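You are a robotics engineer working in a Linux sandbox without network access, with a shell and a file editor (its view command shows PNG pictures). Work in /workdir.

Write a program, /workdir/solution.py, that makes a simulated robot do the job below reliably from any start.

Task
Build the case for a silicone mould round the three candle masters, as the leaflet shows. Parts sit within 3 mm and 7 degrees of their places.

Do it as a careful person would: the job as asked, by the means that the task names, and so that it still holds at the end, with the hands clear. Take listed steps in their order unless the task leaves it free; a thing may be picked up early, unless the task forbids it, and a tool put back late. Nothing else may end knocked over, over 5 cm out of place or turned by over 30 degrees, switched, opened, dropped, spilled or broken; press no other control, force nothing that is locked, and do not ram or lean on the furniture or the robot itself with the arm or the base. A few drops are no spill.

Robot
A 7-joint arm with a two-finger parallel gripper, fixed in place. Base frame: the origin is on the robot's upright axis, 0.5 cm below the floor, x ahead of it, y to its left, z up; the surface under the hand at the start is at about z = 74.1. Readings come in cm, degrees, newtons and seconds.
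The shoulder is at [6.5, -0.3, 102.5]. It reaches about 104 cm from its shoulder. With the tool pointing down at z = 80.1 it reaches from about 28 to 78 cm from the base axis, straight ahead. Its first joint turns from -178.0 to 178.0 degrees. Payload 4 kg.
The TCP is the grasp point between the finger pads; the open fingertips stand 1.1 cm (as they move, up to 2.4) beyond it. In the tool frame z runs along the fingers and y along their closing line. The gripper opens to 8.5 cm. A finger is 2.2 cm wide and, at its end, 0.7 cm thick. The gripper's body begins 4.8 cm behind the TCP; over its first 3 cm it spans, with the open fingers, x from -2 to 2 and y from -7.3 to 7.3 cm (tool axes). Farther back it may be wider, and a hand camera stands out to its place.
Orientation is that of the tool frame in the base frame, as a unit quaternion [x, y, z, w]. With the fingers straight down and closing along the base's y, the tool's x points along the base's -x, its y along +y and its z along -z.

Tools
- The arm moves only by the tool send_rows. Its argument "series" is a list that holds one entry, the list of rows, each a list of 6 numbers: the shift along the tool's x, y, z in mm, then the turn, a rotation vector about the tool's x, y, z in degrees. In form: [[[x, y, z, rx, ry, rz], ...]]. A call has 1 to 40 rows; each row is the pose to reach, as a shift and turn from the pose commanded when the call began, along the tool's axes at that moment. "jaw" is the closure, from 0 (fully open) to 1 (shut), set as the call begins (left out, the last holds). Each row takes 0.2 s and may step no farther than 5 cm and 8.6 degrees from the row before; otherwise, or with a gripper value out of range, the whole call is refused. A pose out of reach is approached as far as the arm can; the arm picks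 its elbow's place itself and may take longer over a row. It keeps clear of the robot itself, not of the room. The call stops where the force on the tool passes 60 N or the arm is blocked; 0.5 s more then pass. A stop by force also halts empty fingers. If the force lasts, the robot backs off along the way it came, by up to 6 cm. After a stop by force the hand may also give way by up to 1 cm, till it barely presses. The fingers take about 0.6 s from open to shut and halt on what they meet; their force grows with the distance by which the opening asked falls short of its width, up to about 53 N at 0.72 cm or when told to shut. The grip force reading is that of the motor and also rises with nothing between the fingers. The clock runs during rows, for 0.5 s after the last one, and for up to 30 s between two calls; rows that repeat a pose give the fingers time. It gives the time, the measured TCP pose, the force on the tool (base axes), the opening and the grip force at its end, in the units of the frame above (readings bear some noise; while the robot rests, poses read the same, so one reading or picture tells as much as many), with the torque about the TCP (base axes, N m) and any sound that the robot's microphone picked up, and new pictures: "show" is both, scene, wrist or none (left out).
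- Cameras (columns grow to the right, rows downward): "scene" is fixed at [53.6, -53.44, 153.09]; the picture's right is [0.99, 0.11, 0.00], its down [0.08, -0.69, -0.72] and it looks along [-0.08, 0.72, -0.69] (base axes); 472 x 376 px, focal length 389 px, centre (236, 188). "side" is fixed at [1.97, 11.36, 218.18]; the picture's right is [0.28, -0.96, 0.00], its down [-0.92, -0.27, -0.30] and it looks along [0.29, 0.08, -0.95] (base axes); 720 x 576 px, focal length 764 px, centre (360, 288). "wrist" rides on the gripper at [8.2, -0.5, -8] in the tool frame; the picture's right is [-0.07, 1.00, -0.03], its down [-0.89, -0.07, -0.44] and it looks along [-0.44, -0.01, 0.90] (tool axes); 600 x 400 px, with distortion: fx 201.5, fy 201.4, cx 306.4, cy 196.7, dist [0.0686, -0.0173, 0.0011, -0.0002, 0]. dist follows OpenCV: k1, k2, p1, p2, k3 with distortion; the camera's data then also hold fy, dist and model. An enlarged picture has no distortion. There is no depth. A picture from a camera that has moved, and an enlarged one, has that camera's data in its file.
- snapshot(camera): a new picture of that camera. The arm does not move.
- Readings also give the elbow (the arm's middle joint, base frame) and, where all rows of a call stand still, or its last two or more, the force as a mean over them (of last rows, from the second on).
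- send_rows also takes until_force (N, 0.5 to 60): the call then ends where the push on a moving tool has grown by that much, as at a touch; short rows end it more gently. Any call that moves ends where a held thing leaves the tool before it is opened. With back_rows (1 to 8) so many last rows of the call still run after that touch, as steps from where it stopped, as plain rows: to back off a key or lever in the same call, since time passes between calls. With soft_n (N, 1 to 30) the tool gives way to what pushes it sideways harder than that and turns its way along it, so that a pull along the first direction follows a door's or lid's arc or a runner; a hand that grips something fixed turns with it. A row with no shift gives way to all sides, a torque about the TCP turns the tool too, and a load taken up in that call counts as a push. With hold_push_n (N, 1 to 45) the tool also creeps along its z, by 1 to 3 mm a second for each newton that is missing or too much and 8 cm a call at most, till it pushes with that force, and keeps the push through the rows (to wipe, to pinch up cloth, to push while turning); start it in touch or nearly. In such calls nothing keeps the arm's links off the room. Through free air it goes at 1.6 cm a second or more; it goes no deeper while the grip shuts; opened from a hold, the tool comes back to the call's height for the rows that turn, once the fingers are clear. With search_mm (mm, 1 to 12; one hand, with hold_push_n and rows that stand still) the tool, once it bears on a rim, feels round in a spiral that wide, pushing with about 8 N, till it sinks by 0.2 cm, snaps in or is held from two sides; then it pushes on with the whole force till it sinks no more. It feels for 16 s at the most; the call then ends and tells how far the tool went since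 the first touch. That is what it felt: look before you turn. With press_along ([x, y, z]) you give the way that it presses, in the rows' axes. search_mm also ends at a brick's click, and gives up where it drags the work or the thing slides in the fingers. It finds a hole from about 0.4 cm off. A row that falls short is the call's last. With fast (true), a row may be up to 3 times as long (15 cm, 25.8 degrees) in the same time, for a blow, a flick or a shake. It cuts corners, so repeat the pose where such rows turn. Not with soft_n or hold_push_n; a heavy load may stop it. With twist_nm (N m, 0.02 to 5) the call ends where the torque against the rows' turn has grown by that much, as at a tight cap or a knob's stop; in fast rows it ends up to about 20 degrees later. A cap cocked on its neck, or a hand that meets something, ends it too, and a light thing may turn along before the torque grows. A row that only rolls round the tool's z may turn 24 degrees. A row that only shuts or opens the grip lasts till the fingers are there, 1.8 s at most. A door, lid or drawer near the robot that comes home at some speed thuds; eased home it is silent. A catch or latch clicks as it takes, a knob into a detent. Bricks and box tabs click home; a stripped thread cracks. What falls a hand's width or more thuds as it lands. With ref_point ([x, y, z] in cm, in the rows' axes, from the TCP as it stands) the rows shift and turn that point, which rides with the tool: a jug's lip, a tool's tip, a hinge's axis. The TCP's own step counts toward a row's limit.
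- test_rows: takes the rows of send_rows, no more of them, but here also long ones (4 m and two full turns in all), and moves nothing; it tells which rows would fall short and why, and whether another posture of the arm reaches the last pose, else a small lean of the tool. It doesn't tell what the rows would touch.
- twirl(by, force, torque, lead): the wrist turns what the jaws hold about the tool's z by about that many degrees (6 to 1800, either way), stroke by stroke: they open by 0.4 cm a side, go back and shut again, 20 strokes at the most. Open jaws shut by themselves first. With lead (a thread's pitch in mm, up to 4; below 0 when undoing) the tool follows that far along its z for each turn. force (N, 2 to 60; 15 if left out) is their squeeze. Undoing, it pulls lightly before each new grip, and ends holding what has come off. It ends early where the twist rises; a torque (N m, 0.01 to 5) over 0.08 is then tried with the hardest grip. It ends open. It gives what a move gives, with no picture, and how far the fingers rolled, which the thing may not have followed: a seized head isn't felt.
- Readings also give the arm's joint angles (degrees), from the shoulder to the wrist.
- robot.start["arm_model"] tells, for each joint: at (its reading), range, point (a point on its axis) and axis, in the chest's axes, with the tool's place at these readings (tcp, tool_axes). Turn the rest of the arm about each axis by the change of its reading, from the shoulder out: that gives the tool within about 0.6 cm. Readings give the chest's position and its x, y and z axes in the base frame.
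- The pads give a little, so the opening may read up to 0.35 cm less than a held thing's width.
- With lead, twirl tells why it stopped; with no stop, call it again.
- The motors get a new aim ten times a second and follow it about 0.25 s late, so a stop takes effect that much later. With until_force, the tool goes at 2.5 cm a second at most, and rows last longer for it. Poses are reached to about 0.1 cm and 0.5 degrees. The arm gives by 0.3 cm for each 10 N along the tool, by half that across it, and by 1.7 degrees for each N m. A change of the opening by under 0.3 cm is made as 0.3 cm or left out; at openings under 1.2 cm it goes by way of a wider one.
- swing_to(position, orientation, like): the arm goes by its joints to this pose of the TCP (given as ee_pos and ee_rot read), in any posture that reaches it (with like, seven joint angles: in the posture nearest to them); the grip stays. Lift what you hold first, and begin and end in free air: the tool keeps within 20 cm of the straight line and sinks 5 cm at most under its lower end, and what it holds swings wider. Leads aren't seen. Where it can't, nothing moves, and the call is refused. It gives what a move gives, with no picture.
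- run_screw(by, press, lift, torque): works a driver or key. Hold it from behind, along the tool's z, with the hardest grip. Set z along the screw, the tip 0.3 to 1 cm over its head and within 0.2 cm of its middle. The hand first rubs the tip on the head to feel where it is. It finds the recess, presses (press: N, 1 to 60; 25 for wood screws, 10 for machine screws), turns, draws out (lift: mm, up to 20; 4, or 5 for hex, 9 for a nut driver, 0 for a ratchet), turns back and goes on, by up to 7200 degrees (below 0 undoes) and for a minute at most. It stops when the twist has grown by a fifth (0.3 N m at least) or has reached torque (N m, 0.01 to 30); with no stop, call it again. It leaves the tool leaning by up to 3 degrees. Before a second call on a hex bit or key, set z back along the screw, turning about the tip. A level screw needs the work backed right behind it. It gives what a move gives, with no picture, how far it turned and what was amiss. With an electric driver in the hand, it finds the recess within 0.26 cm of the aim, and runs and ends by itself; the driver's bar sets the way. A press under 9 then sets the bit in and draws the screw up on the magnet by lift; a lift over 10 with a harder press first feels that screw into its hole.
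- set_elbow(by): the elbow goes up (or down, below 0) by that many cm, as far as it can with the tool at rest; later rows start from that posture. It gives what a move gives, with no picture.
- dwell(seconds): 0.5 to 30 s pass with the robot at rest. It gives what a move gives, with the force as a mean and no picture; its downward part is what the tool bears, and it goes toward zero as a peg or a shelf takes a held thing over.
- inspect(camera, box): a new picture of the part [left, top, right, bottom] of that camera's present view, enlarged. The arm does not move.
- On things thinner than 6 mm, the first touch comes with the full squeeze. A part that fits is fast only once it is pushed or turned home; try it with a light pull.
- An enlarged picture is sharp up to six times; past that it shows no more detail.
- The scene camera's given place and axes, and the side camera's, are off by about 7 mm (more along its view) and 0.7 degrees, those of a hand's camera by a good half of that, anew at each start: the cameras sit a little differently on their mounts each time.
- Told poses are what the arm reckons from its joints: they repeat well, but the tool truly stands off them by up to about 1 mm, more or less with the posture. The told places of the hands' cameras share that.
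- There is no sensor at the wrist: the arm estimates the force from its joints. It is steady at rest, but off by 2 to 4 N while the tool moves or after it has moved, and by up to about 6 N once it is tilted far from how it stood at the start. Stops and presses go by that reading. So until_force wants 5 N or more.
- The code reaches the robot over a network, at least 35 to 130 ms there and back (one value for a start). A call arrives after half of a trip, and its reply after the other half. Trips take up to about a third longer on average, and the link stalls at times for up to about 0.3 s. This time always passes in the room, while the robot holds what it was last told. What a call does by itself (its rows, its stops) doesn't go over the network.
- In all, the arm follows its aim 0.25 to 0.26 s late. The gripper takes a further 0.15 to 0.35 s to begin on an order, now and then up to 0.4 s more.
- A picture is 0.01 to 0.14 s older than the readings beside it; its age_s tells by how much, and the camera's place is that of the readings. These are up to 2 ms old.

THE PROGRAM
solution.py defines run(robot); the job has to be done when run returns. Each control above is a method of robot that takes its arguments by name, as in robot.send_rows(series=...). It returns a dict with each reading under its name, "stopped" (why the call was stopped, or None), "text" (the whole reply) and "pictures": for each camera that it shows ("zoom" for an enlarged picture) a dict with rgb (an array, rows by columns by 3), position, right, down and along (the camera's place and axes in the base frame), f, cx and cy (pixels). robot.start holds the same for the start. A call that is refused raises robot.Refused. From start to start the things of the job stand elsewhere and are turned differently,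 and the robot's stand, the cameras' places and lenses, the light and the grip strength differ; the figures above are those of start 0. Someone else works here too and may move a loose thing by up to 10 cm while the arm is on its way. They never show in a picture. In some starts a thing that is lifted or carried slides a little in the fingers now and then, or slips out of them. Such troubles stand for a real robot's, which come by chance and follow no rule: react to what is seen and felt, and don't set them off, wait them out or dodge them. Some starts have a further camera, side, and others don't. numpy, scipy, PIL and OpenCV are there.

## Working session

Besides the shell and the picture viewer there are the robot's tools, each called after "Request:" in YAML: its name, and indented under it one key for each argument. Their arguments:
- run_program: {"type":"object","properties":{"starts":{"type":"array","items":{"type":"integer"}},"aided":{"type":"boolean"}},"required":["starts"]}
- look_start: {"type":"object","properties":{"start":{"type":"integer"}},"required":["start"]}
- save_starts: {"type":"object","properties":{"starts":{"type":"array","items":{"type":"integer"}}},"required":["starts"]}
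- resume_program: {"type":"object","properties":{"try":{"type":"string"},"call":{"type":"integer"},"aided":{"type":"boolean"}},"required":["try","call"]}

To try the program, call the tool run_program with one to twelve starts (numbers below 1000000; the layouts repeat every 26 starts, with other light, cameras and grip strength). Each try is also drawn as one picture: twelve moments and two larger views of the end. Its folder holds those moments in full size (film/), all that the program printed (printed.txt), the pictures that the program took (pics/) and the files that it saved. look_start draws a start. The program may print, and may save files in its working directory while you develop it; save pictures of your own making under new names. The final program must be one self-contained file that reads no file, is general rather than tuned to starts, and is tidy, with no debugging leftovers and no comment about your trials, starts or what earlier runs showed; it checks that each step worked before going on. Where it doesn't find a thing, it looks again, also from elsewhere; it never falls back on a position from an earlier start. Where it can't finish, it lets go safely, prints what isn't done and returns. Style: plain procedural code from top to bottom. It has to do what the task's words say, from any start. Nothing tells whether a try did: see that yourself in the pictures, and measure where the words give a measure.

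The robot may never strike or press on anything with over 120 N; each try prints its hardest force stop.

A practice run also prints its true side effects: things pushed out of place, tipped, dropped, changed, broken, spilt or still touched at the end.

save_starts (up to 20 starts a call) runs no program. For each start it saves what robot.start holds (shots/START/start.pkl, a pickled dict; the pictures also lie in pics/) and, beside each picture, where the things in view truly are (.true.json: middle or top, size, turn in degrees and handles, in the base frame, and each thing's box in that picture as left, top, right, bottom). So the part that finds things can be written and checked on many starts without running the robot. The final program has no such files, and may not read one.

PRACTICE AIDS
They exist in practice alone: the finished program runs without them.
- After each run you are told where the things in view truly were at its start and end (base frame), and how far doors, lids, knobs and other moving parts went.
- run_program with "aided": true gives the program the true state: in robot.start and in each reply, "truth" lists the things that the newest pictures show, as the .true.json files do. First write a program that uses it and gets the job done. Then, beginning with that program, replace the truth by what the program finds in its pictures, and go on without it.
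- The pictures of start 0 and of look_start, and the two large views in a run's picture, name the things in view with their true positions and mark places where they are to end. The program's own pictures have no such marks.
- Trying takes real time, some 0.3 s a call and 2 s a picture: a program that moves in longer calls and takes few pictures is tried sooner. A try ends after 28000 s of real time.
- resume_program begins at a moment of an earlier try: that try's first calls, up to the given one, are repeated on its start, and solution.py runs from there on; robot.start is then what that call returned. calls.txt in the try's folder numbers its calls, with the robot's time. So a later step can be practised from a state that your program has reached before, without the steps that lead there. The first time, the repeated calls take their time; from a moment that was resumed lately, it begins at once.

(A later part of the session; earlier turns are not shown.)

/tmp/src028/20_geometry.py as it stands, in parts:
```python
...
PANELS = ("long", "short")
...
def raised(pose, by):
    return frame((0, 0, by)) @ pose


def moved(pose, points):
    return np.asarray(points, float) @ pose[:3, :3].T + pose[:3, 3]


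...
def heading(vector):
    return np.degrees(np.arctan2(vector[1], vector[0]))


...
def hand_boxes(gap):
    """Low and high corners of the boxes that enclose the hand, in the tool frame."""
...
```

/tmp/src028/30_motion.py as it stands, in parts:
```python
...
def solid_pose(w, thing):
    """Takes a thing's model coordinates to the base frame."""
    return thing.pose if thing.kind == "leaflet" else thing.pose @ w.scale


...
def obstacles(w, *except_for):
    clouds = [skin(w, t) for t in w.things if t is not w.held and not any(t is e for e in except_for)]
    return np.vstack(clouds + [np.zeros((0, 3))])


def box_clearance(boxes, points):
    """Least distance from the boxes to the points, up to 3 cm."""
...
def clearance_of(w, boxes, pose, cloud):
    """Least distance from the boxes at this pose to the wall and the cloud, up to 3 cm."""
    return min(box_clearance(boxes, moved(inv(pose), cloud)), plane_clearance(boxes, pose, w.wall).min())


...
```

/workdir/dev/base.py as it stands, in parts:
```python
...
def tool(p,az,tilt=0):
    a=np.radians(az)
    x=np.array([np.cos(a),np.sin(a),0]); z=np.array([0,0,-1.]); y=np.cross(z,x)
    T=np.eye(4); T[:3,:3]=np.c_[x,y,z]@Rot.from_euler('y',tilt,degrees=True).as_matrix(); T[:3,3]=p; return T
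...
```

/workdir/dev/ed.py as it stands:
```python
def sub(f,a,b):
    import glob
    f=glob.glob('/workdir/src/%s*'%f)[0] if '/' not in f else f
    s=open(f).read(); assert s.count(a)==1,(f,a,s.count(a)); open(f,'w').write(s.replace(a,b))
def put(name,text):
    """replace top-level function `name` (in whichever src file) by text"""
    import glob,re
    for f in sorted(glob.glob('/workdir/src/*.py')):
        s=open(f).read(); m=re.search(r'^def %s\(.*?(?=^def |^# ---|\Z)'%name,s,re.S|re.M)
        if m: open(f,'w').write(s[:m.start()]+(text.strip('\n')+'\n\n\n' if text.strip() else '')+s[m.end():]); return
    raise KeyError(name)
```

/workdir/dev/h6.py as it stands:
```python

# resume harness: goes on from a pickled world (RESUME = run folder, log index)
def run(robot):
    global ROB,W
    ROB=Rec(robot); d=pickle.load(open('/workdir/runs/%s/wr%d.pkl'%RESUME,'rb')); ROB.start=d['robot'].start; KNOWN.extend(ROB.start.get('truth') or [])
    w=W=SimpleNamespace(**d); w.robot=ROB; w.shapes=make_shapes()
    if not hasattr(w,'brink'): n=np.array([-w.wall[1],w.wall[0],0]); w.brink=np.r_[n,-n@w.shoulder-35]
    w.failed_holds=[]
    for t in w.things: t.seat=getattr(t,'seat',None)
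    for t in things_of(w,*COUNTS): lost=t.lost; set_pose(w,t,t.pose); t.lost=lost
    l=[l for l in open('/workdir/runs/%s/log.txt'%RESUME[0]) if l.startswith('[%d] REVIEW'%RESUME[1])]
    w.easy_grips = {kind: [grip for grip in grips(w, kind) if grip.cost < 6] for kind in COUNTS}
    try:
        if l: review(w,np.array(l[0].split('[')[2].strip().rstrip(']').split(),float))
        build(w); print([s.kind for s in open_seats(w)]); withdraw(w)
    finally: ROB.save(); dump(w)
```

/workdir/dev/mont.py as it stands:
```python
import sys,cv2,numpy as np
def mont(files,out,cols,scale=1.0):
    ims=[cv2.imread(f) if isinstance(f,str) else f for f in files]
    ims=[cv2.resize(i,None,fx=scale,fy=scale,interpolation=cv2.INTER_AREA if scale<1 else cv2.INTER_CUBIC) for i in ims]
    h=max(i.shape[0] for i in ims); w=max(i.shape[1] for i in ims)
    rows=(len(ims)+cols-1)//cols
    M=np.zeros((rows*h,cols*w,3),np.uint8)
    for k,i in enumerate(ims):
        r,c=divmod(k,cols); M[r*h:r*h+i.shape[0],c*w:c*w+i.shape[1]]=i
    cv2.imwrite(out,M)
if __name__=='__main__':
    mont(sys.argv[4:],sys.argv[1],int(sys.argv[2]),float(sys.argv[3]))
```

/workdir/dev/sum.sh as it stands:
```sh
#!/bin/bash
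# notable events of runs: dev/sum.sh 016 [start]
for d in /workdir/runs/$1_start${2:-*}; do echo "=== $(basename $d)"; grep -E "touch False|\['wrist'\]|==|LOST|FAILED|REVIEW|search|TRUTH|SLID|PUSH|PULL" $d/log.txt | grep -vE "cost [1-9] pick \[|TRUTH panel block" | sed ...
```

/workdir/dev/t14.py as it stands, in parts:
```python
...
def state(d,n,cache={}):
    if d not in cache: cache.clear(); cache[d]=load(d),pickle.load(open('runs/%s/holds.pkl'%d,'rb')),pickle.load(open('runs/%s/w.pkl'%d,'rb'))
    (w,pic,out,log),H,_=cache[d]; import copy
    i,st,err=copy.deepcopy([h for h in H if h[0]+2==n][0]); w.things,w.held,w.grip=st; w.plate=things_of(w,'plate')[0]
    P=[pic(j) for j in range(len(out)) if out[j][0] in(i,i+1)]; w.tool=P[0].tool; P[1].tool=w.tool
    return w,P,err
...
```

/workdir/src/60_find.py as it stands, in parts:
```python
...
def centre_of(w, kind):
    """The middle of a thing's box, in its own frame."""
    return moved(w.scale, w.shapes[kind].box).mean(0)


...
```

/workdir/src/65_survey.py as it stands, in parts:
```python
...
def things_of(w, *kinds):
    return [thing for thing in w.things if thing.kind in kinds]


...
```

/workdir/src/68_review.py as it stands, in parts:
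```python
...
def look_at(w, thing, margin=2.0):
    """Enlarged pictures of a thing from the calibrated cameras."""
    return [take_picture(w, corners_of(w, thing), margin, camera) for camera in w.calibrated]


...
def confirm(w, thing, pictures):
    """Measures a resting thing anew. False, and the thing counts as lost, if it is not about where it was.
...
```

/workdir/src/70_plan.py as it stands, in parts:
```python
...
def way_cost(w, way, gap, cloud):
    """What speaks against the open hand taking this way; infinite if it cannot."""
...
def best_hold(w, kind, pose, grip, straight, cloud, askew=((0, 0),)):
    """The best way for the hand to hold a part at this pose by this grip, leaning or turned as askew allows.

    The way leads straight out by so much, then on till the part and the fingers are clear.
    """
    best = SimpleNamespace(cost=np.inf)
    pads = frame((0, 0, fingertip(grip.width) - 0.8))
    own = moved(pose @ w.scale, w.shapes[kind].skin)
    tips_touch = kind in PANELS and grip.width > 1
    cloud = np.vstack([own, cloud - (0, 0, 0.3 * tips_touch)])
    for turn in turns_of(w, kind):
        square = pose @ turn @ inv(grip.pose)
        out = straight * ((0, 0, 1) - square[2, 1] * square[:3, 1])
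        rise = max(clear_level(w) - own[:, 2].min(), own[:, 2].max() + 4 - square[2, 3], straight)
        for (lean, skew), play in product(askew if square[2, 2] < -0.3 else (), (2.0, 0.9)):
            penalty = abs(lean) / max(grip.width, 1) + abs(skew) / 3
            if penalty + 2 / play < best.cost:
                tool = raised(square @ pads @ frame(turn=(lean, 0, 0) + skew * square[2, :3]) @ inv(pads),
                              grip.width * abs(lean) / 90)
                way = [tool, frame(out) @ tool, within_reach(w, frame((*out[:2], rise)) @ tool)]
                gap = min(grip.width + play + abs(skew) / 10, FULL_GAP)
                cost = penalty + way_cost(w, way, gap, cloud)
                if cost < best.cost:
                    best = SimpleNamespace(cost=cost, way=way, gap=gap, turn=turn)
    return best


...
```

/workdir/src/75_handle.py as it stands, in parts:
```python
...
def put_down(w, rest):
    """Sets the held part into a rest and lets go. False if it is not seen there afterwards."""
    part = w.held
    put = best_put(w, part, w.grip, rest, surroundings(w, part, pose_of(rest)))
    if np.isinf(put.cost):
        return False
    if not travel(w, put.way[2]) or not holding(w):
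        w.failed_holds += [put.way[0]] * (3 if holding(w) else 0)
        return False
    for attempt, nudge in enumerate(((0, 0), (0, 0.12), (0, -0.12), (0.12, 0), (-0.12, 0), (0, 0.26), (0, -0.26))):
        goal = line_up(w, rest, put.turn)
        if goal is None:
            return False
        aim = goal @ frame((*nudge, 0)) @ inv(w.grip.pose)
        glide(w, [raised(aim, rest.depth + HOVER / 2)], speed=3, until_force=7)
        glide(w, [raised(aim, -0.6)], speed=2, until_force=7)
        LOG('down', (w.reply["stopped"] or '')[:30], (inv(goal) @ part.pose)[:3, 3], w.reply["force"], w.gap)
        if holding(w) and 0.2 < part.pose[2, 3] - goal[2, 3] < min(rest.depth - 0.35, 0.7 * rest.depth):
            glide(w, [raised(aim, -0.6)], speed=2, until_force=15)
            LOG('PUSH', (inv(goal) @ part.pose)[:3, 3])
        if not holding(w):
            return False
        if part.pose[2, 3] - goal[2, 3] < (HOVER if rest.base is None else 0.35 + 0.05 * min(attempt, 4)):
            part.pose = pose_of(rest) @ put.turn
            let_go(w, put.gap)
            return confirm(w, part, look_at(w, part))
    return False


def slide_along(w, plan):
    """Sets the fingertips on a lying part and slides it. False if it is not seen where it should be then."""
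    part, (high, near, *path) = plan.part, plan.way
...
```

View /workdir/pics/m1.png

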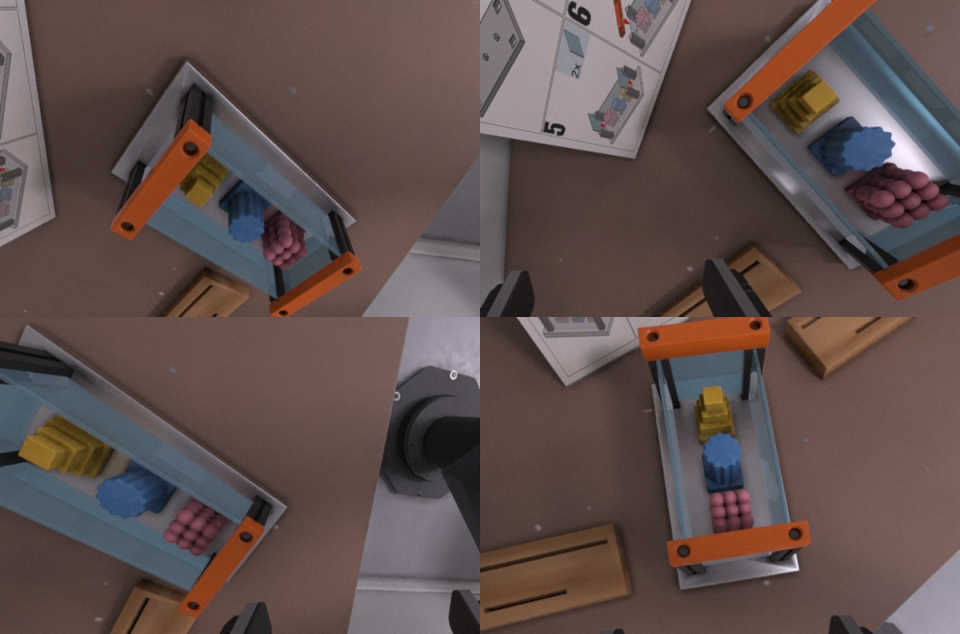

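```bash
cd /workdir && python3 - <<'E'
import cv2,numpy as np,sys
sys.path.insert(0,'dev')
from mont import mont
ims=[cv2.imread('runs/030_start261/pics/%d_zoom.png'%n) for n in (292,293,295,296,299,307,309,600,604,605,606,610)]
ims=[cv2.resize(i,(420,int(420*i.shape[0]/i.shape[1])),interpolation=cv2.INTER_AREA) for i in ims]
mont(ims,'pics/m1.png',4)
E
```

```text
(no output)
```

View /workdir/pics/m1.png

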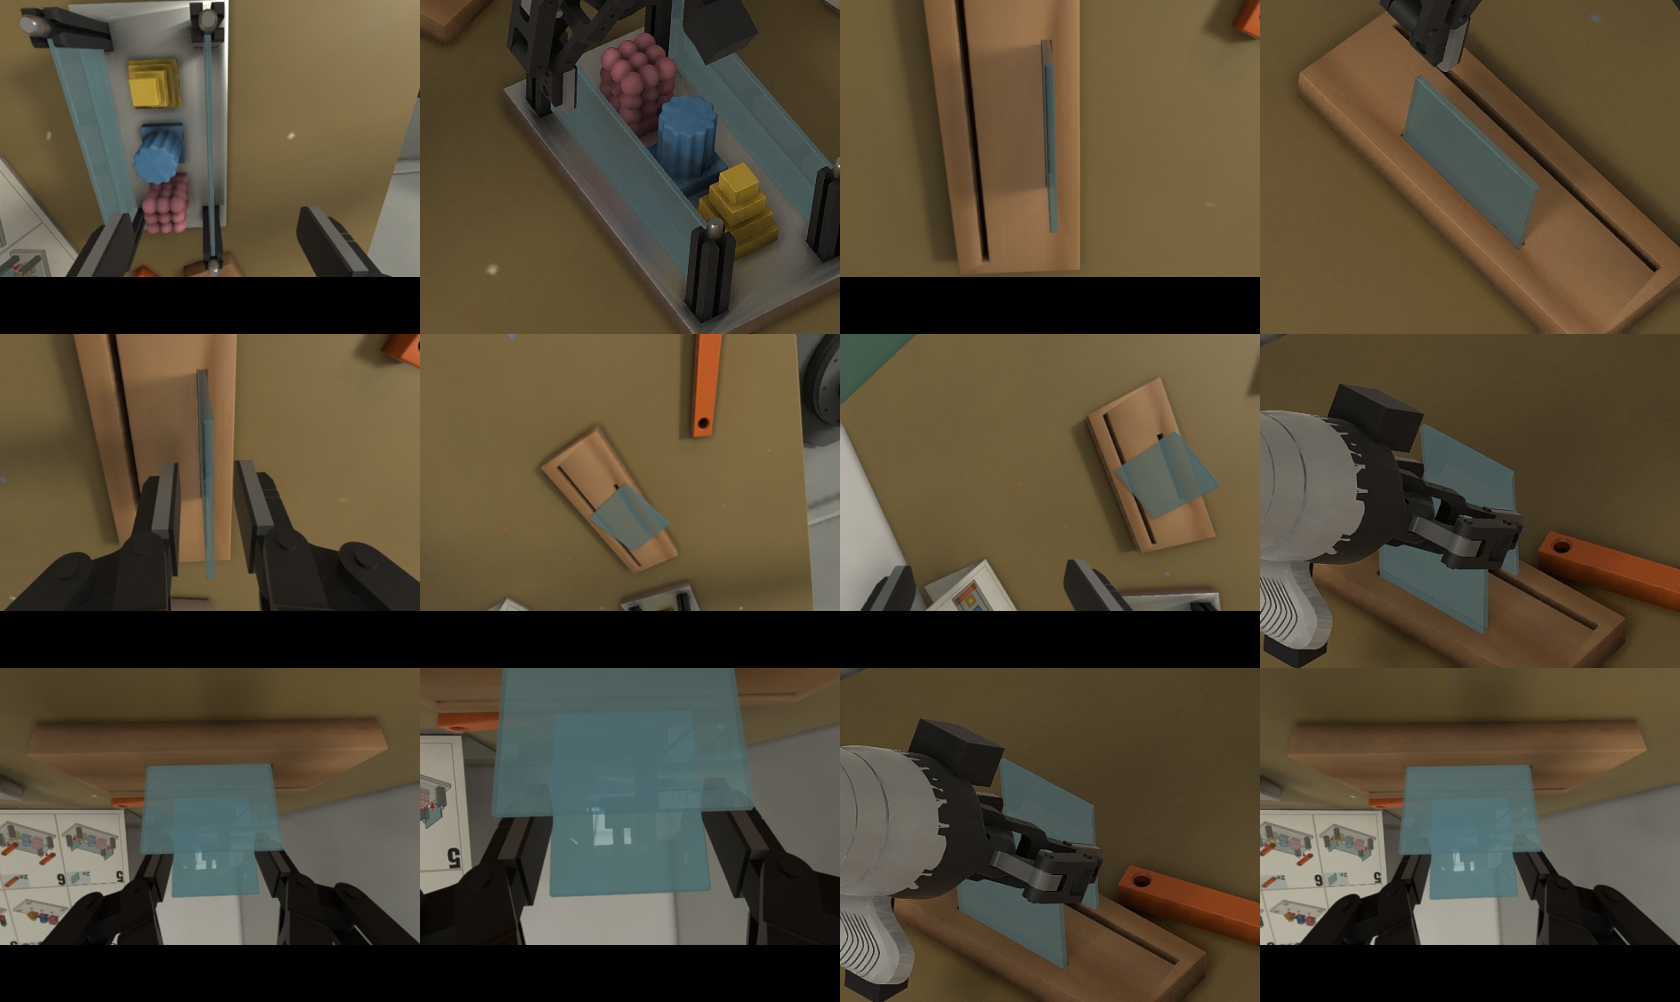

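```bash
cd /workdir && cat src/10_head.py src/20_geometry.py src/30_motion.py
```

```text
"""Builds the mould case: masters, corner posts, long panels, short panels, tie bars.

Parts are found by colour in the hand camera's pictures, and their poses are
measured by fitting solid models to the picture edges. Lengths are in cm, angles
in degrees and poses are 4 x 4 matrices. A part's origin is the middle of its foot.
"""
from itertools import chain, product
from types import SimpleNamespace

import cv2
import numpy as np
from numpy.linalg import inv, norm
from scipy import ndimage
from scipy.spatial import ConvexHull, KDTree
from scipy.spatial.transform import Rotation

MASTERS = ("bubble", "fluted", "stepped")
PANELS = ("long", "short")
BASES = ("plate", "block")
COUNTS = {"bubble": 1, "fluted": 1, "stepped": 1, "post": 4, "tie": 2, "long": 2, "short": 2}
NAMES = {"bubble": "bubble master", "fluted": "fluted master", "stepped": "stepped master",
         "post": "corner post", "long": "long panel", "short": "short panel", "tie": "tie bar"}

# Proportions of the kit. Its scale across and its scale upright are measured.
PLATE_TOP, PEG_TOP, SOCKET_FLOOR = 1.6, 2.4, 0.8
POST_SHOULDER, POST_TOP = 7.48, 8.5
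PEG_PITCH, POST_X, POST_Y = 6.0, 10.0, 4.75
SLOT_FLOOR, SLOT_Y, BLOCK_TOP = 0.57, 2.2, 2.0
# Where a master is held if its plinth is out of reach: place across, half width, lowest height.
HEADS = {"bubble": (-0.64, 2.07, 3.2), "fluted": (0, 1.88, 3.0), "stepped": (0, 0.92, 3.7)}

# The arm's links, and the longest stretch from shoulder to wrist that is used.
UPPER_ARM, FOREARM, HAND_LENGTH, STRETCH = 42.08, 31.43, 30.95, 72.9
ELBOW_ASIDE = np.array([-0.5, 0, -1, 0, 0.6, 0, -0.3])
FULL_GAP, PULL_GAP = 8.53, 6.0
HOVER = 0.8
FINGERS_DOWN = np.diag([1.0, -1.0, -1.0, 1.0])


# ---------------------------------------------------------------- poses

def frame(shift=(0, 0, 0), turn=(0, 0, 0)):
    pose = np.eye(4)
    pose[:3, :3] = cv2.Rodrigues(np.radians(np.array(turn, float)))[0]
    pose[:3, 3] = shift
    return pose


def upright(place, yaw):
    return frame(place, (0, 0, yaw))


def hand_pose(place, yaw, tilt=0.0, lean=0.0):
    """Fingers down with the camera towards yaw, then turned about the tool's y and x."""
    return upright(place, yaw) @ FINGERS_DOWN @ frame(turn=(0, tilt, 0)) @ frame(turn=(lean, 0, 0))


def raised(pose, by):
    return frame((0, 0, by)) @ pose


def moved(pose, points):
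    return np.asarray(points, float) @ pose[:3, :3].T + pose[:3, 3]


def turn_of(pose):
    return Rotation.from_matrix(pose[:3, :3]).as_rotvec(degrees=True)


def heading(vector):
    return np.degrees(np.arctan2(vector[1], vector[0]))


def direction(yaw):
    return np.array([np.cos(np.radians(yaw)), np.sin(np.radians(yaw)), 0.0])


def between(first, last, share):
    step = inv(first) @ last
    return first @ frame(step[:3, 3] * share, turn_of(step) * share)


def beyond(bounds, points):
    """How far points lie outside a convex outline, seen from above."""
    return (points[..., :2] @ bounds[:, :2].T + bounds[:, 2]).max(-1)


# ---------------------------------------------------------------- shapes

def cuboid(xs, ys, zs):
    return np.array(list(product(xs, ys, zs)), float)


def brick(half_x, half_y, low, high):
    return cuboid((-half_x, half_x), (-half_y, half_y), (low, high))


def lathed(rings, x=0.0, y=0.0, sides=16):
    return np.array([radius * direction(360 * k / sides) + (x, y, z)
                     for radius, z in rings for k in range(sides)])


def surface_points(corners, spacing):
    """Points over the faces of a block whose corners are ordered as by cuboid."""
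    edges = corners[[4, 2, 1]] - corners[0]
    shares = np.array(list(product(*[np.linspace(0, 1, int(norm(edge) / spacing) + 2) for edge in edges])))
    return corners[0] + shares[((shares == 0) | (shares == 1)).any(1)] @ edges


def outside_by(shape, points):
    """How far points lie outside a shape."""
    heights = points @ shape.faces[:, :3].T + shape.faces[:, 3]
    return np.maximum.reduceat(heights, shape.first_face, axis=1).min(1)


def make_shape(solids, spacing, per_edge=1):
    """A union of convex solids: their faces, points along their edges, their box and points over their skin."""
    faces, first_face, rows = [], [], []
    for corners in solids:
        hull = ConvexHull(corners)
        planes = hull.equations
        first_face.append(len(faces))
        faces.extend(np.unique(planes.round(6) + 0.0, axis=0))
        for i, k in product(range(len(planes)), range(3)):
            j = hull.neighbors[i, k]
            if j > i and planes[i, :3] @ planes[j, :3] < 0.9999:
                a, b = corners[np.delete(hull.simplices[i], k)]
                count = max(per_edge, round(norm(b - a) / spacing))
                rows += [[a + (b - a) * (n + 0.5) / count, (b - a) / count, planes[i, :3], planes[j, :3]]
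                         for n in range(count)]
    points, steps, left, right = np.array(rows).transpose(1, 0, 2)
    corners = np.vstack(solids)
    low, high = corners.min(0) * (1, 1, 0), corners.max(0)
    shape = SimpleNamespace(faces=np.array(faces), first_face=first_face, points=points, steps=steps,
                            left=left, right=right, low=low, high=high, box=cuboid(*zip(low, high)))
    flat = surface_points(cuboid(*zip(corners.min(0), high)), max(0.5, spacing))
    outermost = points[np.argsort(-norm(points - (low + high) / 2, axis=1))]
    thinned = np.unique(outermost // 0.6, axis=0, return_index=True)[1]
    shape.skin = np.vstack([flat[outside_by(shape, flat) < 0.12], outermost[thinned]])
    return shape


def make_shapes():
    plinth = brick(2.1, 2.1, 0, 1.1)
    ball = [(0.8 * np.cos(a), 0.77 * np.sin(a)) for a in np.radians(range(-75, 76, 30))]
    balls = [lathed([(r, z + level) for r, z in ball], x, y, 12)
             for x, y, level in product((-1.275, 0, 1.275), (-1.275, 0, 1.275), (1.8, 3.07, 4.34))
             if x or y or level > 4]
    flute = np.vstack([brick(1.88, 0.1, 0.9, 5.0), brick(1.6, 0.34, 0.9, 5.0)])
    flutes = [moved(upright((0, 0, 0), yaw), flute) for yaw in range(0, 180, 30)]
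    steps = [brick(half, half, top - 1.5, top) for half, top in ((1.72, 2.4), (1.32, 3.7), (0.92, 5.0))]
    rib = np.vstack([cuboid((0.25, 1), (0.25, 1), (0, 6.95)), cuboid((0.4, 0.88), (0.4, 0.88), [POST_SHOULDER])])
    ribs = [rib * (i, j, 1) for i, j in product((-1, 1), (-1, 1))]
    pin = lathed([(0.5, 7.0), (0.5, 8.15), (0.33, POST_TOP - 0.05)])
    return {
        "plate": make_shape([brick(12.5, 6.75, PLATE_TOP - 0.09, PLATE_TOP - 0.06)], 0.25),
        "bubble": make_shape([plinth] + balls, 0.2),
        "fluted": make_shape([plinth, lathed([(1.69, 0.9), (1.69, 5.0)], sides=12)] + flutes, 0.2),
        "stepped": make_shape([plinth] + steps, 0.2),
        "post": make_shape(ribs + [brick(0.5, 0.5, 0, 7.0), pin], 0.15),
        "long": make_shape([brick(9.45, 0.2, 0, 6.37)], 0.2, per_edge=8),
        "short": make_shape([brick(4.2, 0.2, 0, 6.37)], 0.15, per_edge=8),
        "tie": make_shape([brick(6.0, 1.0, 0.03, 1.55)], 0.2),
        "block": make_shape([brick(10.5, 4.0, 0, BLOCK_TOP - 0.06)], 0.4),
        "leaflet": make_shape([brick(20, 0.1, 0, 28.5)], 0.8),
    }


def fingertip(gap):
    """How far the fingertips stand beyond the TCP at this opening."""
    return np.sqrt(5.75 ** 2 - (gap / 2 - 0.55) ** 2) - 3.3


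def hand_boxes(gap):
    """Low and high corners of the boxes that enclose the hand, in the tool frame."""
    tip, y = fingertip(gap), gap / 2
    finger = np.array([[(-1.1, y, tip - 1.2), (1.1, y + 0.85, tip)],
                       [(-1.1, y, tip - 3.8), (1.1, y + 1.45, tip - 1.2)],
                       [(-2.0, y, tip - 6.2), (2.0, y + 3.2, tip - 3.8)],
                       [(-2.0, 0.0, -10.0), (2.0, max(y + 3.2, 6.5), min(tip - 6.2, -4.8))]])
    other = np.sort(finger * (1, -1, 1), axis=1)
    body = np.array([[(-3.8, -4.4, -12.0), (3.8, 4.4, -6.2)],
                     [(-4.7, -4.7, -25.0), (4.7, 4.7, -10.0)],
                     [(-6.0, -6.0, -36.0), (6.0, 6.0, -25.0)],
                     [(-6.6, -2.5, -13.0), (-3.0, 2.5, -5.8)],
                     [(4.0, -2.6, -14.0), (11.5, 2.6, -6.7)],
                     [(4.0, -4.8, -19.0), (10.0, 4.8, -12.0)]])
    return np.concatenate([finger, other, body])


# ---------------------------------------------------------------- reach and clearance

def posture(w, pose, stretch=STRETCH):
    """Joint angles that give this tool pose with the elbow up, or None."""
    wrist = pose[:3, 3] - HAND_LENGTH * pose[:3, 2] - w.shoulder
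    span = norm(wrist)
    if not 30 < span <= stretch or norm(wrist[:2]) < 22:
        return None
    bend = np.arccos((span ** 2 - UPPER_ARM ** 2 - FOREARM ** 2) / (2 * UPPER_ARM * FOREARM))
    slope = (np.arctan2(norm(wrist[:2]), wrist[2])
             - np.arctan2(FOREARM * np.sin(bend), UPPER_ARM + FOREARM * np.cos(bend)))
    slope, bend = np.degrees([slope, bend])
    rest = frame(turn=(0, -slope - bend, 0)) @ frame(turn=(0, 0, -heading(wrist))) @ pose
    twist = -heading(rest[:2, 2])
    nod = np.degrees(np.arccos(np.clip(rest[2, 2], -1, 1)))
    roll = heading(rest[2, :2])
    if abs(twist) > 100:
        twist, nod, roll = twist % 360 - 180, -nod, roll % 360 - 180
    if abs(nod) > 112 or abs(roll) > 170:
        return None
    return np.array([heading(wrist), slope, 0.0, bend, twist, nod, roll])


def pose_at(w, joints):
    pose = frame(w.shoulder)
    lengths = (0, 0, 0, UPPER_ARM, FOREARM, 0, HAND_LENGTH)
    axes = np.array([(0, 0, 1), (0, 1, 0), (0, 0, -1), (0, 1, 0), (0, 0, -1), (0, 1, 0), (0, 0, -1)])
    for length, axis, angle in zip(lengths, axes, joints):
        pose = pose @ frame((0, 0, length), axis * angle)
    return pose @ frame(turn=(0, 0, 180))


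def bearing(w, place):
    return heading(np.asarray(place)[:2] - w.shoulder[:2])


def drawn_in(w, pose, by):
    """The pose, shifted towards the robot."""
    return frame(-by * direction(bearing(w, pose[:3, 3]))) @ pose


def within_reach(w, pose, stretch=STRETCH - 0.5):
    """The pose, drawn towards the robot as far as the arm's length demands."""
    wrist = pose[:3, 3] - HAND_LENGTH * pose[:3, 2] - w.shoulder
    excess = norm(wrist[:2]) - np.sqrt(max(stretch ** 2 - wrist[2] ** 2, 1.0))
    return frame(-max(excess + 0.01, 0) * direction(heading(wrist))) @ pose


def solid_pose(w, thing):
    """Takes a thing's model coordinates to the base frame."""
    return thing.pose if thing.kind == "leaflet" else thing.pose @ w.scale


def skin(w, thing):
    """Points spread over a thing's surface, in the base frame."""
    return moved(solid_pose(w, thing), w.shapes[thing.kind].skin)


def obstacles(w, *except_for):
    clouds = [skin(w, t) for t in w.things if t is not w.held and not any(t is e for e in except_for)]
    return np.vstack(clouds + [np.zeros((0, 3))])


def box_clearance(boxes, points):
    """Least distance from the boxes to the points, up to 3 cm."""
    for axis, low, high in zip(range(3), boxes[:, 0].min(0) - 3, boxes[:, 1].max(0) + 3):
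        points = points[(points[:, axis] > low) & (points[:, axis] < high)]
    squares = sum(np.maximum(low[:, None] - values, values - high[:, None]).clip(0) ** 2
                  for values, low, high in zip(points.T, boxes[:, 0].T, boxes[:, 1].T))
    return np.sqrt(squares.min(initial=9.0))


def plane_clearance(boxes, pose, plane):
    """How far each box stands on the free side of a plane."""
    local = plane @ pose
    return (boxes * local[:3]).min(1).sum(1) + local[3]


def load_of(w, pose, gap):
    """The boxes of the hand and of what it holds, each with their pose."""
    load = [(hand_boxes(gap), pose)]
    if w.held is not None:
        shape = w.shapes[w.held.kind]
        load.append((moved(w.scale, [shape.low, shape.high])[None], pose @ w.grip.pose))
    return load


def clearance_of(w, boxes, pose, cloud):
    """Least distance from the boxes at this pose to the wall and the cloud, up to 3 cm."""
    return min(box_clearance(boxes, moved(inv(pose), cloud)), plane_clearance(boxes, pose, w.wall).min())


def load_clearance(w, pose, cloud):
    return min(clearance_of(w, boxes, at, cloud) for boxes, at in load_of(w, pose, w.gap))


def off_wall(w, pose):
    """The pose, shifted till the open hand and what it holds are well clear of the wall."""
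    room = min(plane_clearance(boxes, at, w.wall).min() for boxes, at in load_of(w, pose, FULL_GAP))
    return frame(max(4 - room, 0) * w.wall[:3]) @ pose


# ---------------------------------------------------------------- moving

def note(w, reply):
    """Keeps the readings of a reply."""
    w.reply = reply
    w.tool = frame(reply["ee_pos"], Rotation.from_quat(reply["ee_rot"]).as_rotvec(degrees=True))
    w.gap = reply["finger_gap"]
    if w.held is not None:
        w.held.pose = w.tool @ w.grip.pose


def glide(w, goals, speed=12.0, rest=0, **options):
    """Moves in straight lines through the goals, at cm a second. False if it was stopped."""
    rows, last = [], w.aim
    for goal in goals:
        step = inv(last) @ goal
        count = int(max(norm(step[:3, 3]) / (0.2 * speed), norm(turn_of(step)) / 6.0)) + 1
        for k in range(1, count + 1):
            row = inv(w.aim) @ between(last, goal, k / count)
            rows.append(np.r_[10 * row[:3, 3], turn_of(row)].round(4).tolist())
        last = goal
    rows += rows[-1:] * rest
    if len(rows) > 40:
        halves = [goals[:-1], goals[-1:]] if len(goals) > 1 else [[between(w.aim, last, 0.5)], goals]
        return glide(w, halves[0], speed, **options) and glide(w, halves[1], speed, rest, **options)
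    note(w, w.robot.send_rows(series=[rows], **options))
    w.aim = w.tool if w.reply["stopped"] else last
    return not w.reply["stopped"]


def set_gap(w, gap):
    """Sets the opening and waits for the fingers."""
    glide(w, [w.aim], rest=5, jaw=float(np.clip(1 - gap / FULL_GAP, 0, 1)))


def swing(w, goal):
    """Goes by the joints to a pose in free air, with the elbow aside if need be. False if it did not get there."""
    joints, here = posture(w, goal), np.array(w.reply["joint angles"])
    if joints is None:
        return False
    for swivel in (0, 15, 35):
        try:
            note(w, w.robot.swing_to(position=goal[:3, 3].tolist(), like=(joints + swivel * ELBOW_ASIDE).tolist(),
                                     orientation=Rotation.from_matrix(goal[:3, :3]).as_quat().tolist()))
        except w.robot.Refused:
            if np.abs(joints - here).max() > 100:
                return swing(w, pose_at(w, (here + joints) / 2)) and swing(w, goal)
            continue
        w.aim = w.tool if w.reply["stopped"] else goal
        return not w.reply["stopped"]
    return False


def route_clearance(w, route, cloud):
    """Least clearance on a way by the joints through these poses; below zero if there is no such way."""
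    stops = [np.array(w.reply["joint angles"])] + [posture(w, pose) for pose in route]
    if any(joints is None for joints in stops):
        return -1.0
    least = 3.0
    for first, last in zip(stops, stops[1:]):
        way = [pose_at(w, q) for q in np.linspace(first, last, int(np.abs(last - first).max() / 2.5) + 3)]
        if norm((way[0] + way[-1])[:3, 3] / 2 - pose_at(w, (first + last) / 2)[:3, 3]) > 17:
            return -1.0
        least = min(least, *[load_clearance(w, pose, cloud) for pose in way[1:]])
    return least


def travel(w, goal):
    """Swings as near to the goal as wall and wrist allow, by a way round where the direct one comes near something."""
    goals = [drawn_in(w, off_wall(w, goal), by) for by in (0, 2, 4, 7)]
    goals = [pose for pose in goals if posture(w, pose) is not None]
    if not goals:
        return False
    cloud, goal = obstacles(w), goals[0]
    middle = pose_at(w, (w.reply["joint angles"] + posture(w, goal)) / 2)
    routes = [[goal]]
    for up, inward in ((1, 0), (4, 0), (4, 10), (8, 0), (10, 12)):
        detour = [within_reach(w, raised(drawn_in(w, pose, inward), up)) for pose in (w.aim, middle, goal)]
        routes += [[detour[1], goal], detour + [goal]]
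    best, most = None, 0.3
    for route in routes:
        clearance = route_clearance(w, route, cloud)
        if clearance > most:
            best, most = route, clearance
        if most > 2.0:
            break
    return best is not None and all(swing(w, pose) for pose in best)
```

```bash
cd /workdir && cat dev/h4.py dev/lib.py; cat > dev/t30.py <<'E'
from t14 import *
for n in map(int,sys.argv[2:]):
    w,P,err=state(sys.argv[1],n)
    w.held.pose=w.tool@w.grip.pose
    print(n,'tool',w.tool.round(2))
    for t in things_of(w,'short','block'): print(t.kind,t is w.held,t.lost,moved(t.pose,centre_of(w,t.kind)).round(2),heading(t.pose[:3,0]))
    for dz in (0,.4,1,1.5,2.3):
        pose=raised(w.tool,-dz); B=hand_boxes(6.6)
        print(dz,[round(box_clearance(B[i:i+1],moved(inv(pose),obstacles(w))),2) for i in range(len(B))])
    o=[t for t in things_of(w,'short') if t is not w.held][0]
    print(moved(inv(raised(w.tool,-.4)),moved(solid_pose(w,o),w.shapes['short'].box)).round(2))
E
cd /workdir && PYTHONPATH=dev python3 dev/t30.py 030_start261 295 541
```

```text
np.set_printoptions(precision=2,suppress=True,linewidth=250)
LOGF=open('log.txt','w')
def LOG(*a): print('[%d]'%len(ROB.log),*[round(float(x),2) if isinstance(x,float) else x for x in a],file=LOGF,flush=True)
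def dump(w,name='w.pkl'):
    d={k:v for k,v in vars(w).items() if k not in('robot','shapes')}
    d['robot']=SimpleNamespace(start={**w.robot.start})
    pickle.dump(d,open(name,'wb')); return ''
def SAY(pl,seat):
    if pl.rest is None: return 'cost %.0f SLIDE %s yaw %.0f tilt %.0f gap %.1f'%(pl.cost,(pl.way[-1]-pl.way[2])[:2,3],turn_of(pl.way[-1]@inv(pl.way[2]))[2],np.degrees(np.arcsin(pl.way[0][2,0])),pl.gap)
    g=inv(pl.grip.pose); t=lambda p:np.degrees(np.arcsin(p[2,:2])).round()
    return 'cost %.0f pick %s put %s x%.1f w%.1f r%.0f -> %s'%(pl.cost,t(pl.pick.way[0]) if hasattr(pl.pick,'way') else 'held',t(pl.put.way[0]),g[0,3],pl.grip.width,norm((pl.part.pose[:3,3]-W.shoulder)[:2]),'seat' if pl.rest is seat else ('SLOT' if pl.rest.base else 'TABLE')+str(pose_of(pl.rest)[2,:3]))
KNOWN=[]
def spy(w):
    if not KNOWN: return
    for c in ('side','scene'):
        if c in w.robot.start['pictures']: break
    for t in w.robot.snapshot(camera=c).get('truth') or []:
        if not any(k['name']==t['name'] and norm(np.subtract(k['centre'],t['centre']))<.25 for k in KNOWN):
            KNOWN.append(t); z=t['foot_top_z'][0]-w.plate.pose[2,3]
            if t['name'] not in('leaflet','white tray') and (t['tilt']>1 or z<.65): LOG('TRUTH',t['name'],t['centre'],t['yaw'],t['tilt'],'z0 %.1f'%z)
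_run,_mw,_rv=run,make_world,review
def make_world(robot):
    global W
    W=_mw(robot); return W
def review(w,place,half=17.0):
    LOG('REVIEW',place); dump(w,'wr%d.pkl'%len(ROB.log)); _rv(w,place,half); spy(w)
def run(robot):
    global ROB
    ROB=Rec(robot); KNOWN.extend(robot.start.get('truth') or [])
    try: _run(ROB)
    finally: ROB.save(); dump(W)
_mg0=measure_grip; HOLDS=[]
def measure_grip(w,error=np.eye(4)):
    import copy
    HOLDS.append((len(ROB.log),copy.deepcopy((w.things,w.held,w.grip)),error)); pickle.dump(HOLDS,open('holds.pkl','wb')); return _mg0(w,error)
import sys,glob,pickle,time; sys.path.insert(0,'/workdir/dev')
from mont import mont
for _f in sorted(glob.glob('/workdir/src/*.py')): exec(compile(open(_f).read(),_f,'exec'))
np.set_printoptions(precision=2,suppress=True,linewidth=170)
SH=make_shapes()
def sets(only=None):
    for k,(w,P,T) in sorted(pickle.load(open('/workdir/dev/sets.pkl','rb')).items()):
        if only and k not in only: continue
        w.shapes=SH
        for p in P: p.rgb=cv2.GaussianBlur(p.raw.astype(np.float32),(0,0),0.8); p.free=p.free.astype(np.float32)
        yield k,w,P,T
        for p in P: p.rgb=None; p.maps={}; p.free=None
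KIND={'mould':'plate','corner':'post','panel':'block'}
def kind_of(t): n=t['name'].split()[0]; return KIND.get(n,n)
def true_thing(t):
    k=kind_of(t); return SimpleNamespace(kind=k,pose=upright([*t['centre'][:2],t['foot_top_z'][0]],t['yaw']+(90 if k=='tie' else 0)),placed=False)
def draw(w,p,things,im=None,col=(0,255,0)):
    im=np.clip(p.rgb[:,:,::-1],0,255).astype('uint8').copy() if im is None else im
    for t in things:
        for q in outline(w.shapes[t.kind],p,inv(eye(w,p))@solid_pose(w,t))[1]:
            if 0<=q[0]<im.shape[1]-1 and 0<=q[1]<im.shape[0]-1: im[int(round(q[1])),int(round(q[0]))]=col
    return im
def load(d,upto=None):
    """pictures of a run, without running it: list of (call index, camera, shot, tool reply)"""
    d=d if '/' in d else '/workdir/runs/'+d
    start,log=pickle.load(open(d+'/log.pkl','rb')); files=sorted(glob.glob(d+'/pics/*_zoom.png'),key=lambda f:int(f.split('/')[-1].split('_')[0]))
    w=SimpleNamespace(**pickle.load(open(d+'/w.pkl','rb'))); w.shapes=SH; w.held=None
    out=[];last=start;j=0
    for i,(n,k,r) in enumerate(log):
        if isinstance(r,str): continue
        if n=='inspect': out.append((i,k['camera'],r['pictures']['zoom'],files[j] if j<len(files) else None,last)); j+=1
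        elif 'ee_pos' in r: last=r
    def pic(j):
        i,c,shot,f,last=out[j]; note(w,last); raw=cv2.imread(f)[:,:,::-1]
        p=make_picture(w,c,{**shot,'rgb':raw}); p.raw=raw; p.tool=w.tool; p.gap=w.gap; p.call=i; return p
    return w,pic,out,log
def LOG(*a): print('   ',*a)
def calls(d,idx,wfile=None):
    """world + pictures taken at these call numbers"""
    w,pic,out,log=load(d)
    if wfile: vars(w).update(pickle.load(open('/workdir/runs/%s/%s'%(d,wfile),'rb'))); w.held=None
    return w,[pic(j) for i in idx for j in range(len(out)) if out[j][0]==i]Traceback (most recent call last):
  File "/workdir/dev/t30.py", line 1, in <module>
    from t14 import *
  File "/workdir/dev/t14.py", line 2, in <module>
    from lib import *
  File "/workdir/dev/lib.py", line 2, in <module>
    from mont import mont
  File "/workdir/dev/mont.py", line 1, in <module>
    import sys,cv2,numpy as np
ModuleNotFoundError: No module named 'cv2'
```

```bash
cd /workdir && python3 dev/t30.py 030_start261 295 541
```

```text
295 tool [[ 0.25  0.87  0.43 29.48]
 [ 0.43 -0.5   0.76 60.76]
 [ 0.87 -0.   -0.49 86.04]
 [ 0.    0.    0.    1.  ]]
short False False [28.33 58.97 82.17] 149.55241348167166
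block False False [29.36 60.71 79.31] 149.55241348167166
short True False [30.38 62.48 85.02] 9.589866718573932
block False False [67.56 19.19 79.28] 134.87870710385516
0 [np.float64(1.92), np.float64(0.37), np.float64(0.29), np.float64(3.0), np.float64(1.84), np.float64(0.35), np.float64(0.36), np.float64(3.0), np.float64(3.0), np.float64(3.0), np.float64(3.0), np.float64(3.0), np.float64(3.0), np.float64(3.0)]
0.4 [np.float64(1.91), np.float64(0.02), np.float64(0.09), np.float64(2.84), np.float64(1.84), np.float64(0.0), np.float64(0.17), np.float64(2.88), np.float64(3.0), np.float64(3.0), np.float64(3.0), np.float64(3.0), np.float64(3.0), np.float64(3.0)]
1 [np.float64(1.91), np.float64(0.0), np.float64(0.0), np.float64(2.55), np.float64(1.84), np.float64(0.0), np.float64(0.0), np.float64(2.59), np.float64(3.0), np.float64(3.0), np.float64(3.0), np.float64(3.0), np.float64(3.0), np.float64(3.0)]
1.5 [np.float64(1.91), np.float64(0.0), np.float64(0.0), np.float64(2.3), np.float64(1.84), np.float64(0.0), np.float64(0.0), np.float64(2.34), np.float64(3.0), np.float64(3.0), np.float64(3.0), np.float64(3.0), np.float64(3.0), np.float64(3.0)]
2.3 [np.float64(1.6), np.float64(0.0), np.float64(0.0), np.float64(1.91), np.float64(1.62), np.float64(0.0), np.float64(0.0), np.float64(1.95), np.float64(3.0), np.float64(3.0), np.float64(3.0), np.float64(3.0), np.float64(3.0), np.float64(3.0)]
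[[-6.84  3.79  1.59]
 [-1.12  3.76 -1.64]
 [-7.02  3.78  1.27]
 [-1.3   3.76 -1.96]
 [-6.82 -3.94  1.67]
 [-1.1  -3.96 -1.56]
 [-7.   -3.94  1.35]
 [-1.28 -3.97 -1.88]]
541 tool [[-0.33 -0.86  0.39 29.57]
 [-0.55  0.51  0.66 61.7 ]
 [-0.77  0.   -0.64 86.23]
 [ 0.    0.    0.    1.  ]]
short False False [28.65 59.94 82.16] 148.92672720153624
block False False [29.59 61.55 79.31] 148.9117247735392
short True False [30.62 63.33 85.04] 144.43479299405138
block False False [67.56 19.19 79.28] 134.87870710385516
0 [np.float64(1.34), np.float64(0.55), np.float64(1.05), np.float64(3.0), np.float64(1.39), np.float64(0.56), np.float64(0.99), np.float64(3.0), np.float64(3.0), np.float64(3.0), np.float64(3.0), np.float64(3.0), np.float64(3.0), np.float64(3.0)]
0.4 [np.float64(1.37), np.float64(0.25), np.float64(0.79), np.float64(3.0), np.float64(1.43), np.float64(0.25), np.float64(0.73), np.float64(3.0), np.float64(3.0), np.float64(3.0), np.float64(3.0), np.float64(3.0), np.float64(3.0), np.float64(3.0)]
1 [np.float64(1.4), np.float64(0.0), np.float64(0.4), np.float64(3.0), np.float64(1.45), np.float64(0.0), np.float64(0.35), np.float64(3.0), np.float64(3.0), np.float64(3.0), np.float64(3.0), np.float64(3.0), np.float64(3.0), np.float64(3.0)]
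1.5 [np.float64(1.43), np.float64(0.0), np.float64(0.08), np.float64(2.81), np.float64(1.48), np.float64(0.0), np.float64(0.03), np.float64(2.78), np.float64(3.0), np.float64(3.0), np.float64(3.0), np.float64(3.0), np.float64(3.0), np.float64(3.0)]
2.3 [np.float64(1.46), np.float64(0.0), np.float64(0.0), np.float64(2.29), np.float64(1.51), np.float64(0.0), np.float64(0.0), np.float64(2.26), np.float64(3.0), np.float64(3.0), np.float64(3.0), np.float64(3.0), np.float64(3.0), np.float64(3.0)]
[[ 6.6  -4.    2.93]
 [ 1.36 -3.97 -1.02]
 [ 6.83 -4.    2.63]
 [ 1.58 -3.97 -1.32]
 [ 6.6   3.73  2.99]
 [ 1.35  3.75 -0.96]
 [ 6.82  3.73  2.69]
 [ 1.57  3.76 -1.26]]
```

```bash
cd /workdir && cat dev/ed.py dev/res.sh && python3 - <<'E'
import sys; sys.path.insert(0,'dev')
from ed import *
sub('70','''    tips_touch = kind in PANELS and grip.width > 1
    cloud = np.vstack([own, cloud - (0, 0, 0.3 * tips_touch)])
''','''    shut = hand_boxes(grip.width)[[1, 2, 5, 6]]
    tips_touch = kind in PANELS and grip.width > 1
    everything = np.vstack([own, cloud - (0, 0, 0.3 * tips_touch)])
''')
sub('70','''                cost = penalty + way_cost(w, way, gap, cloud)
                if cost < best.cost:
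''','''                cost = penalty + way_cost(w, way, gap, everything)
                if cost < best.cost and clearance_of(w, shut, tool, cloud) > 0.15:
''')
sub('75','''            return confirm(w, part, look_at(w, part))
    return False


def slide_along''','''            return confirm(w, part, look_at(w, part))
    w.failed_holds += [put.way[0]] * (0 if rest.base is w.plate else 3)
    return False


def slide_along''')
E
cat dev/t3.py | head -40; dev/sum.sh 030 264 40; dev/sum.sh 030 265 40
```

```text
def sub(f,a,b):
    import glob
    f=glob.glob('/workdir/src/%s*'%f)[0] if '/' not in f else f
    s=open(f).read(); assert s.count(a)==1,(f,a,s.count(a)); open(f,'w').write(s.replace(a,b))
def put(name,text):
    """replace top-level function `name` (in whichever src file) by text"""
    import glob,re
    for f in sorted(glob.glob('/workdir/src/*.py')):
        s=open(f).read(); m=re.search(r'^def %s\(.*?(?=^def |^# ---|\Z)'%name,s,re.S|re.M)
        if m: open(f,'w').write(s[:m.start()]+(text.strip('\n')+'\n\n\n' if text.strip() else '')+s[m.end():]); return
    raise KeyError(name)
#!/bin/bash
# dev/res.sh RUN LOGINDEX [extra.py]: builds a resume program, prints the call to resume at
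cd /workdir; echo "RESUME=('$1',$2)" > /tmp/res.py; dev/mk.sh dev/rec.py dev/h4.py /tmp/res.py dev/h6.py $3
python3 -c "
import pickle; s,l=pickle.load(open('runs/$1/log.pkl','rb')); print('call',sum(not isinstance(r,str) for n,k,r in l[:$2]))"
from lib import *
from truth import things
def world(k):
    T=things(k); st=pickle.load(open(f'shots/{k}/start.pkl','rb')); w=make_world(SimpleNamespace(start=st))
    pl=[t for t in T if 'plate' in t['name']][0]; s=pl['size'][0]/25; h=[t for t in T if 'post' in t['name']][0]['size'][2]/8.5
    w.scale=np.diag([s,s,h,1]); w.things=[t for t in map(true_thing,T) if t.kind in list(COUNTS)+['plate']]; w.plate=things_of(w,'plate')[0]
    for t in w.things: t.lost=False
    for l in things_of(w,'long'):
        if l.pose[:3,1]@direction(bearing(w,l.pose[:3,3]))>0: l.pose=l.pose@upright((0,0,0),180)
        add_thing(w,'block',l.pose@frame((0,2.2*s,-.57*h)))
    if w.plate.pose[:3,0]@direction(bearing(w,w.plate.pose[:3,3])-90)<0: w.plate.pose=w.plate.pose@upright((0,0,0),180)
    w.ahead=bearing(w,w.plate.pose[:3,3]); w.table_bounds = ConvexHull(obstacles(w)[:, :2]).equations; w.seats=make_seats(w,MASTERS); return w
def say(pl):
    g=inv(pl.grip.pose); t=lambda p:np.degrees(np.arcsin(p[2,0])); lean=np.degrees(np.arcsin(pl.pick.way[0][2,1]))
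    a,b=t(pl.pick.way[0]),t(pl.put.way[0])
    return '%.0f'%pl.cost+('t%.0f'%a if abs(a)>1 else '')+('>%.0f'%b if abs(a-b)>1 else '')+('x%.0f'%g[0,3] if abs(g[0,3])>1 else '')+('w%.1f'%pl.grip.width if pl.grip.cost>=4 else '')+('L%.0f'%lean if abs(lean)>1 else '')
def route(w,p,seat):
    out=''
    for n in range(6):
        pl=plan_move(w,p,[seat])
        if pl.cost>25: pl=min(pl,plan_detour(w,p,seat),key=lambda q:q.cost)
        if not np.isfinite(pl.cost): out+='NONE(%d,%d)'%(norm((p.pose[:3,3]-w.shoulder)[:2]),norm((pose_of(seat)[:3,3]-w.shoulder)[:2])); break
        if pl.rest is None: out+='SLIDE%.0f%s%.0f/'%(pl.cost,(pl.way[-1]-pl.way[2])[:2,3].round(),turn_of(pl.way[-1]@inv(pl.way[2]))[2]); p.pose=pl.goal; continue
        out+=say(pl); p.pose=pose_of(pl.rest)
        if pl.rest is seat: break
        out+='/%s/'%('slot' if pl.rest.base else 'tab')
    p.pose=pose_of(seat); return out
if __name__=='__main__':
  for k in map(int,sys.argv[1:]) if sys.argv[1:] else range(26):
    w=world(k); out='%2d'%k; t0=time.time()
    for seat in w.seats:
        plans=[(plan_move(w,p,[seat]),p) for p in things_of(w,seat.kind) if not p.placed]
        if not plans: out+=' %s:?'%seat.kind[:2]; continue
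        pl,p=min(plans,key=lambda a:a[0].cost); p.placed=True
        r=route(w,p,seat)
        if pl.cost>5.5: out+=' '+seat.kind[:2]+r
    print(out,'%.0fs'%(time.time()-t0),flush=True)
=== 030_start264
[95] PUSH [-0.02 -0.01 0.05]
[106] GRASP FAILED None 6.84 -0.02
[109] REVIEW [ 8.81 52.94 75.23]
[120] search stepped 0.71 (([ 8.71, 46.29, 77.65]), ([-0., -0., 1.]))
[121] TRUTH stepped [8.8, 46.3, 77.7] -122.0 0 z0 0.1
[129] GRASP FAILED row 6: SLIP 1.63 7.77
[132] REVIEW [ 8.71 46.28 83.05]
[143] search stepped 0.8 (([ 8.92, 46.72, 77.73]), ([-0.01, -0. , 1. ]))
[144] TRUTH stepped [8.9, 46.8, 77.7] -119.0 0 z0 0.1
[159] hold SLID [ 0.05 -0.04 -0.93] [-1.01 -0.64 -0.16] [53 87] [78 91] 
[180] hold SLID [-0.26 0.11 -4.25] [ 0.26 2.53 -0.29] [159 122] [168 122] 
[201] GRASP FAILED row 6: SLIP 0.0 7.47
[204] REVIEW [59.07 20.23 82.62]
[213] search post 0.86 (([58.47, 19.72, 79.22]), ([0., 0., 1.]))
[214] TRUTH corner post [58.5, 19.7, 79.3] -34.0 0 z0 0.1
[441] PUSH [0.05 0.03 0.23]
[446] REVIEW [45.53 44.75 75.14]
=== 030_start265
[265] GRASP FAILED row 7: SLIP 0.0 9.92
[268] REVIEW [78.85 6.19 75.43]
[277] search long 0.69 False
[278] TRUTH long wall panel [77.4, 6.1, 67.0] 115.0 90 z0 1.8
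[278] TRUTH short wall panel [74.6, 4.4, 68.4] -66.0 5 z0 0.6
[278] REVIEW [78.85 6.19 75.43]
[287] search long 0.92 (([77.41, 6.03, 67.02]), ([ 0.01, 1. , -0.01]))
[288] == long 453.5 cost 33 pick [25. 0.] put [-65. 0.] x-5.6 w5.5 r69 -> SLOT[-1. 0. 0.]
[298] hold SLID [ 0.02 -0.1 -0.56] [ 0.54 6.99 -1.15] [146 213] [233 215] 
[310] REVIEW [41.08 43.94 74.93]
[324] TRUTH long wall panel [40.3, 46.7, 75.0] -180.0 90 z0 0.6
[324] TRUTH short wall panel [73.2, 6.8, 69.1] -63.0 10 z0 0.6
[375] REVIEW [74.87 4.5 65.47]
[384] search short 0.92 (([73.24, 6.74, 68.92]), ([ 0.17, -0.01, 0.99]))
[385] TRUTH long wall panel [59.6, 24.3, 69.3] -53.0 180 z0 1.5
[452] REVIEW [63.41 27.06 65.03]
```

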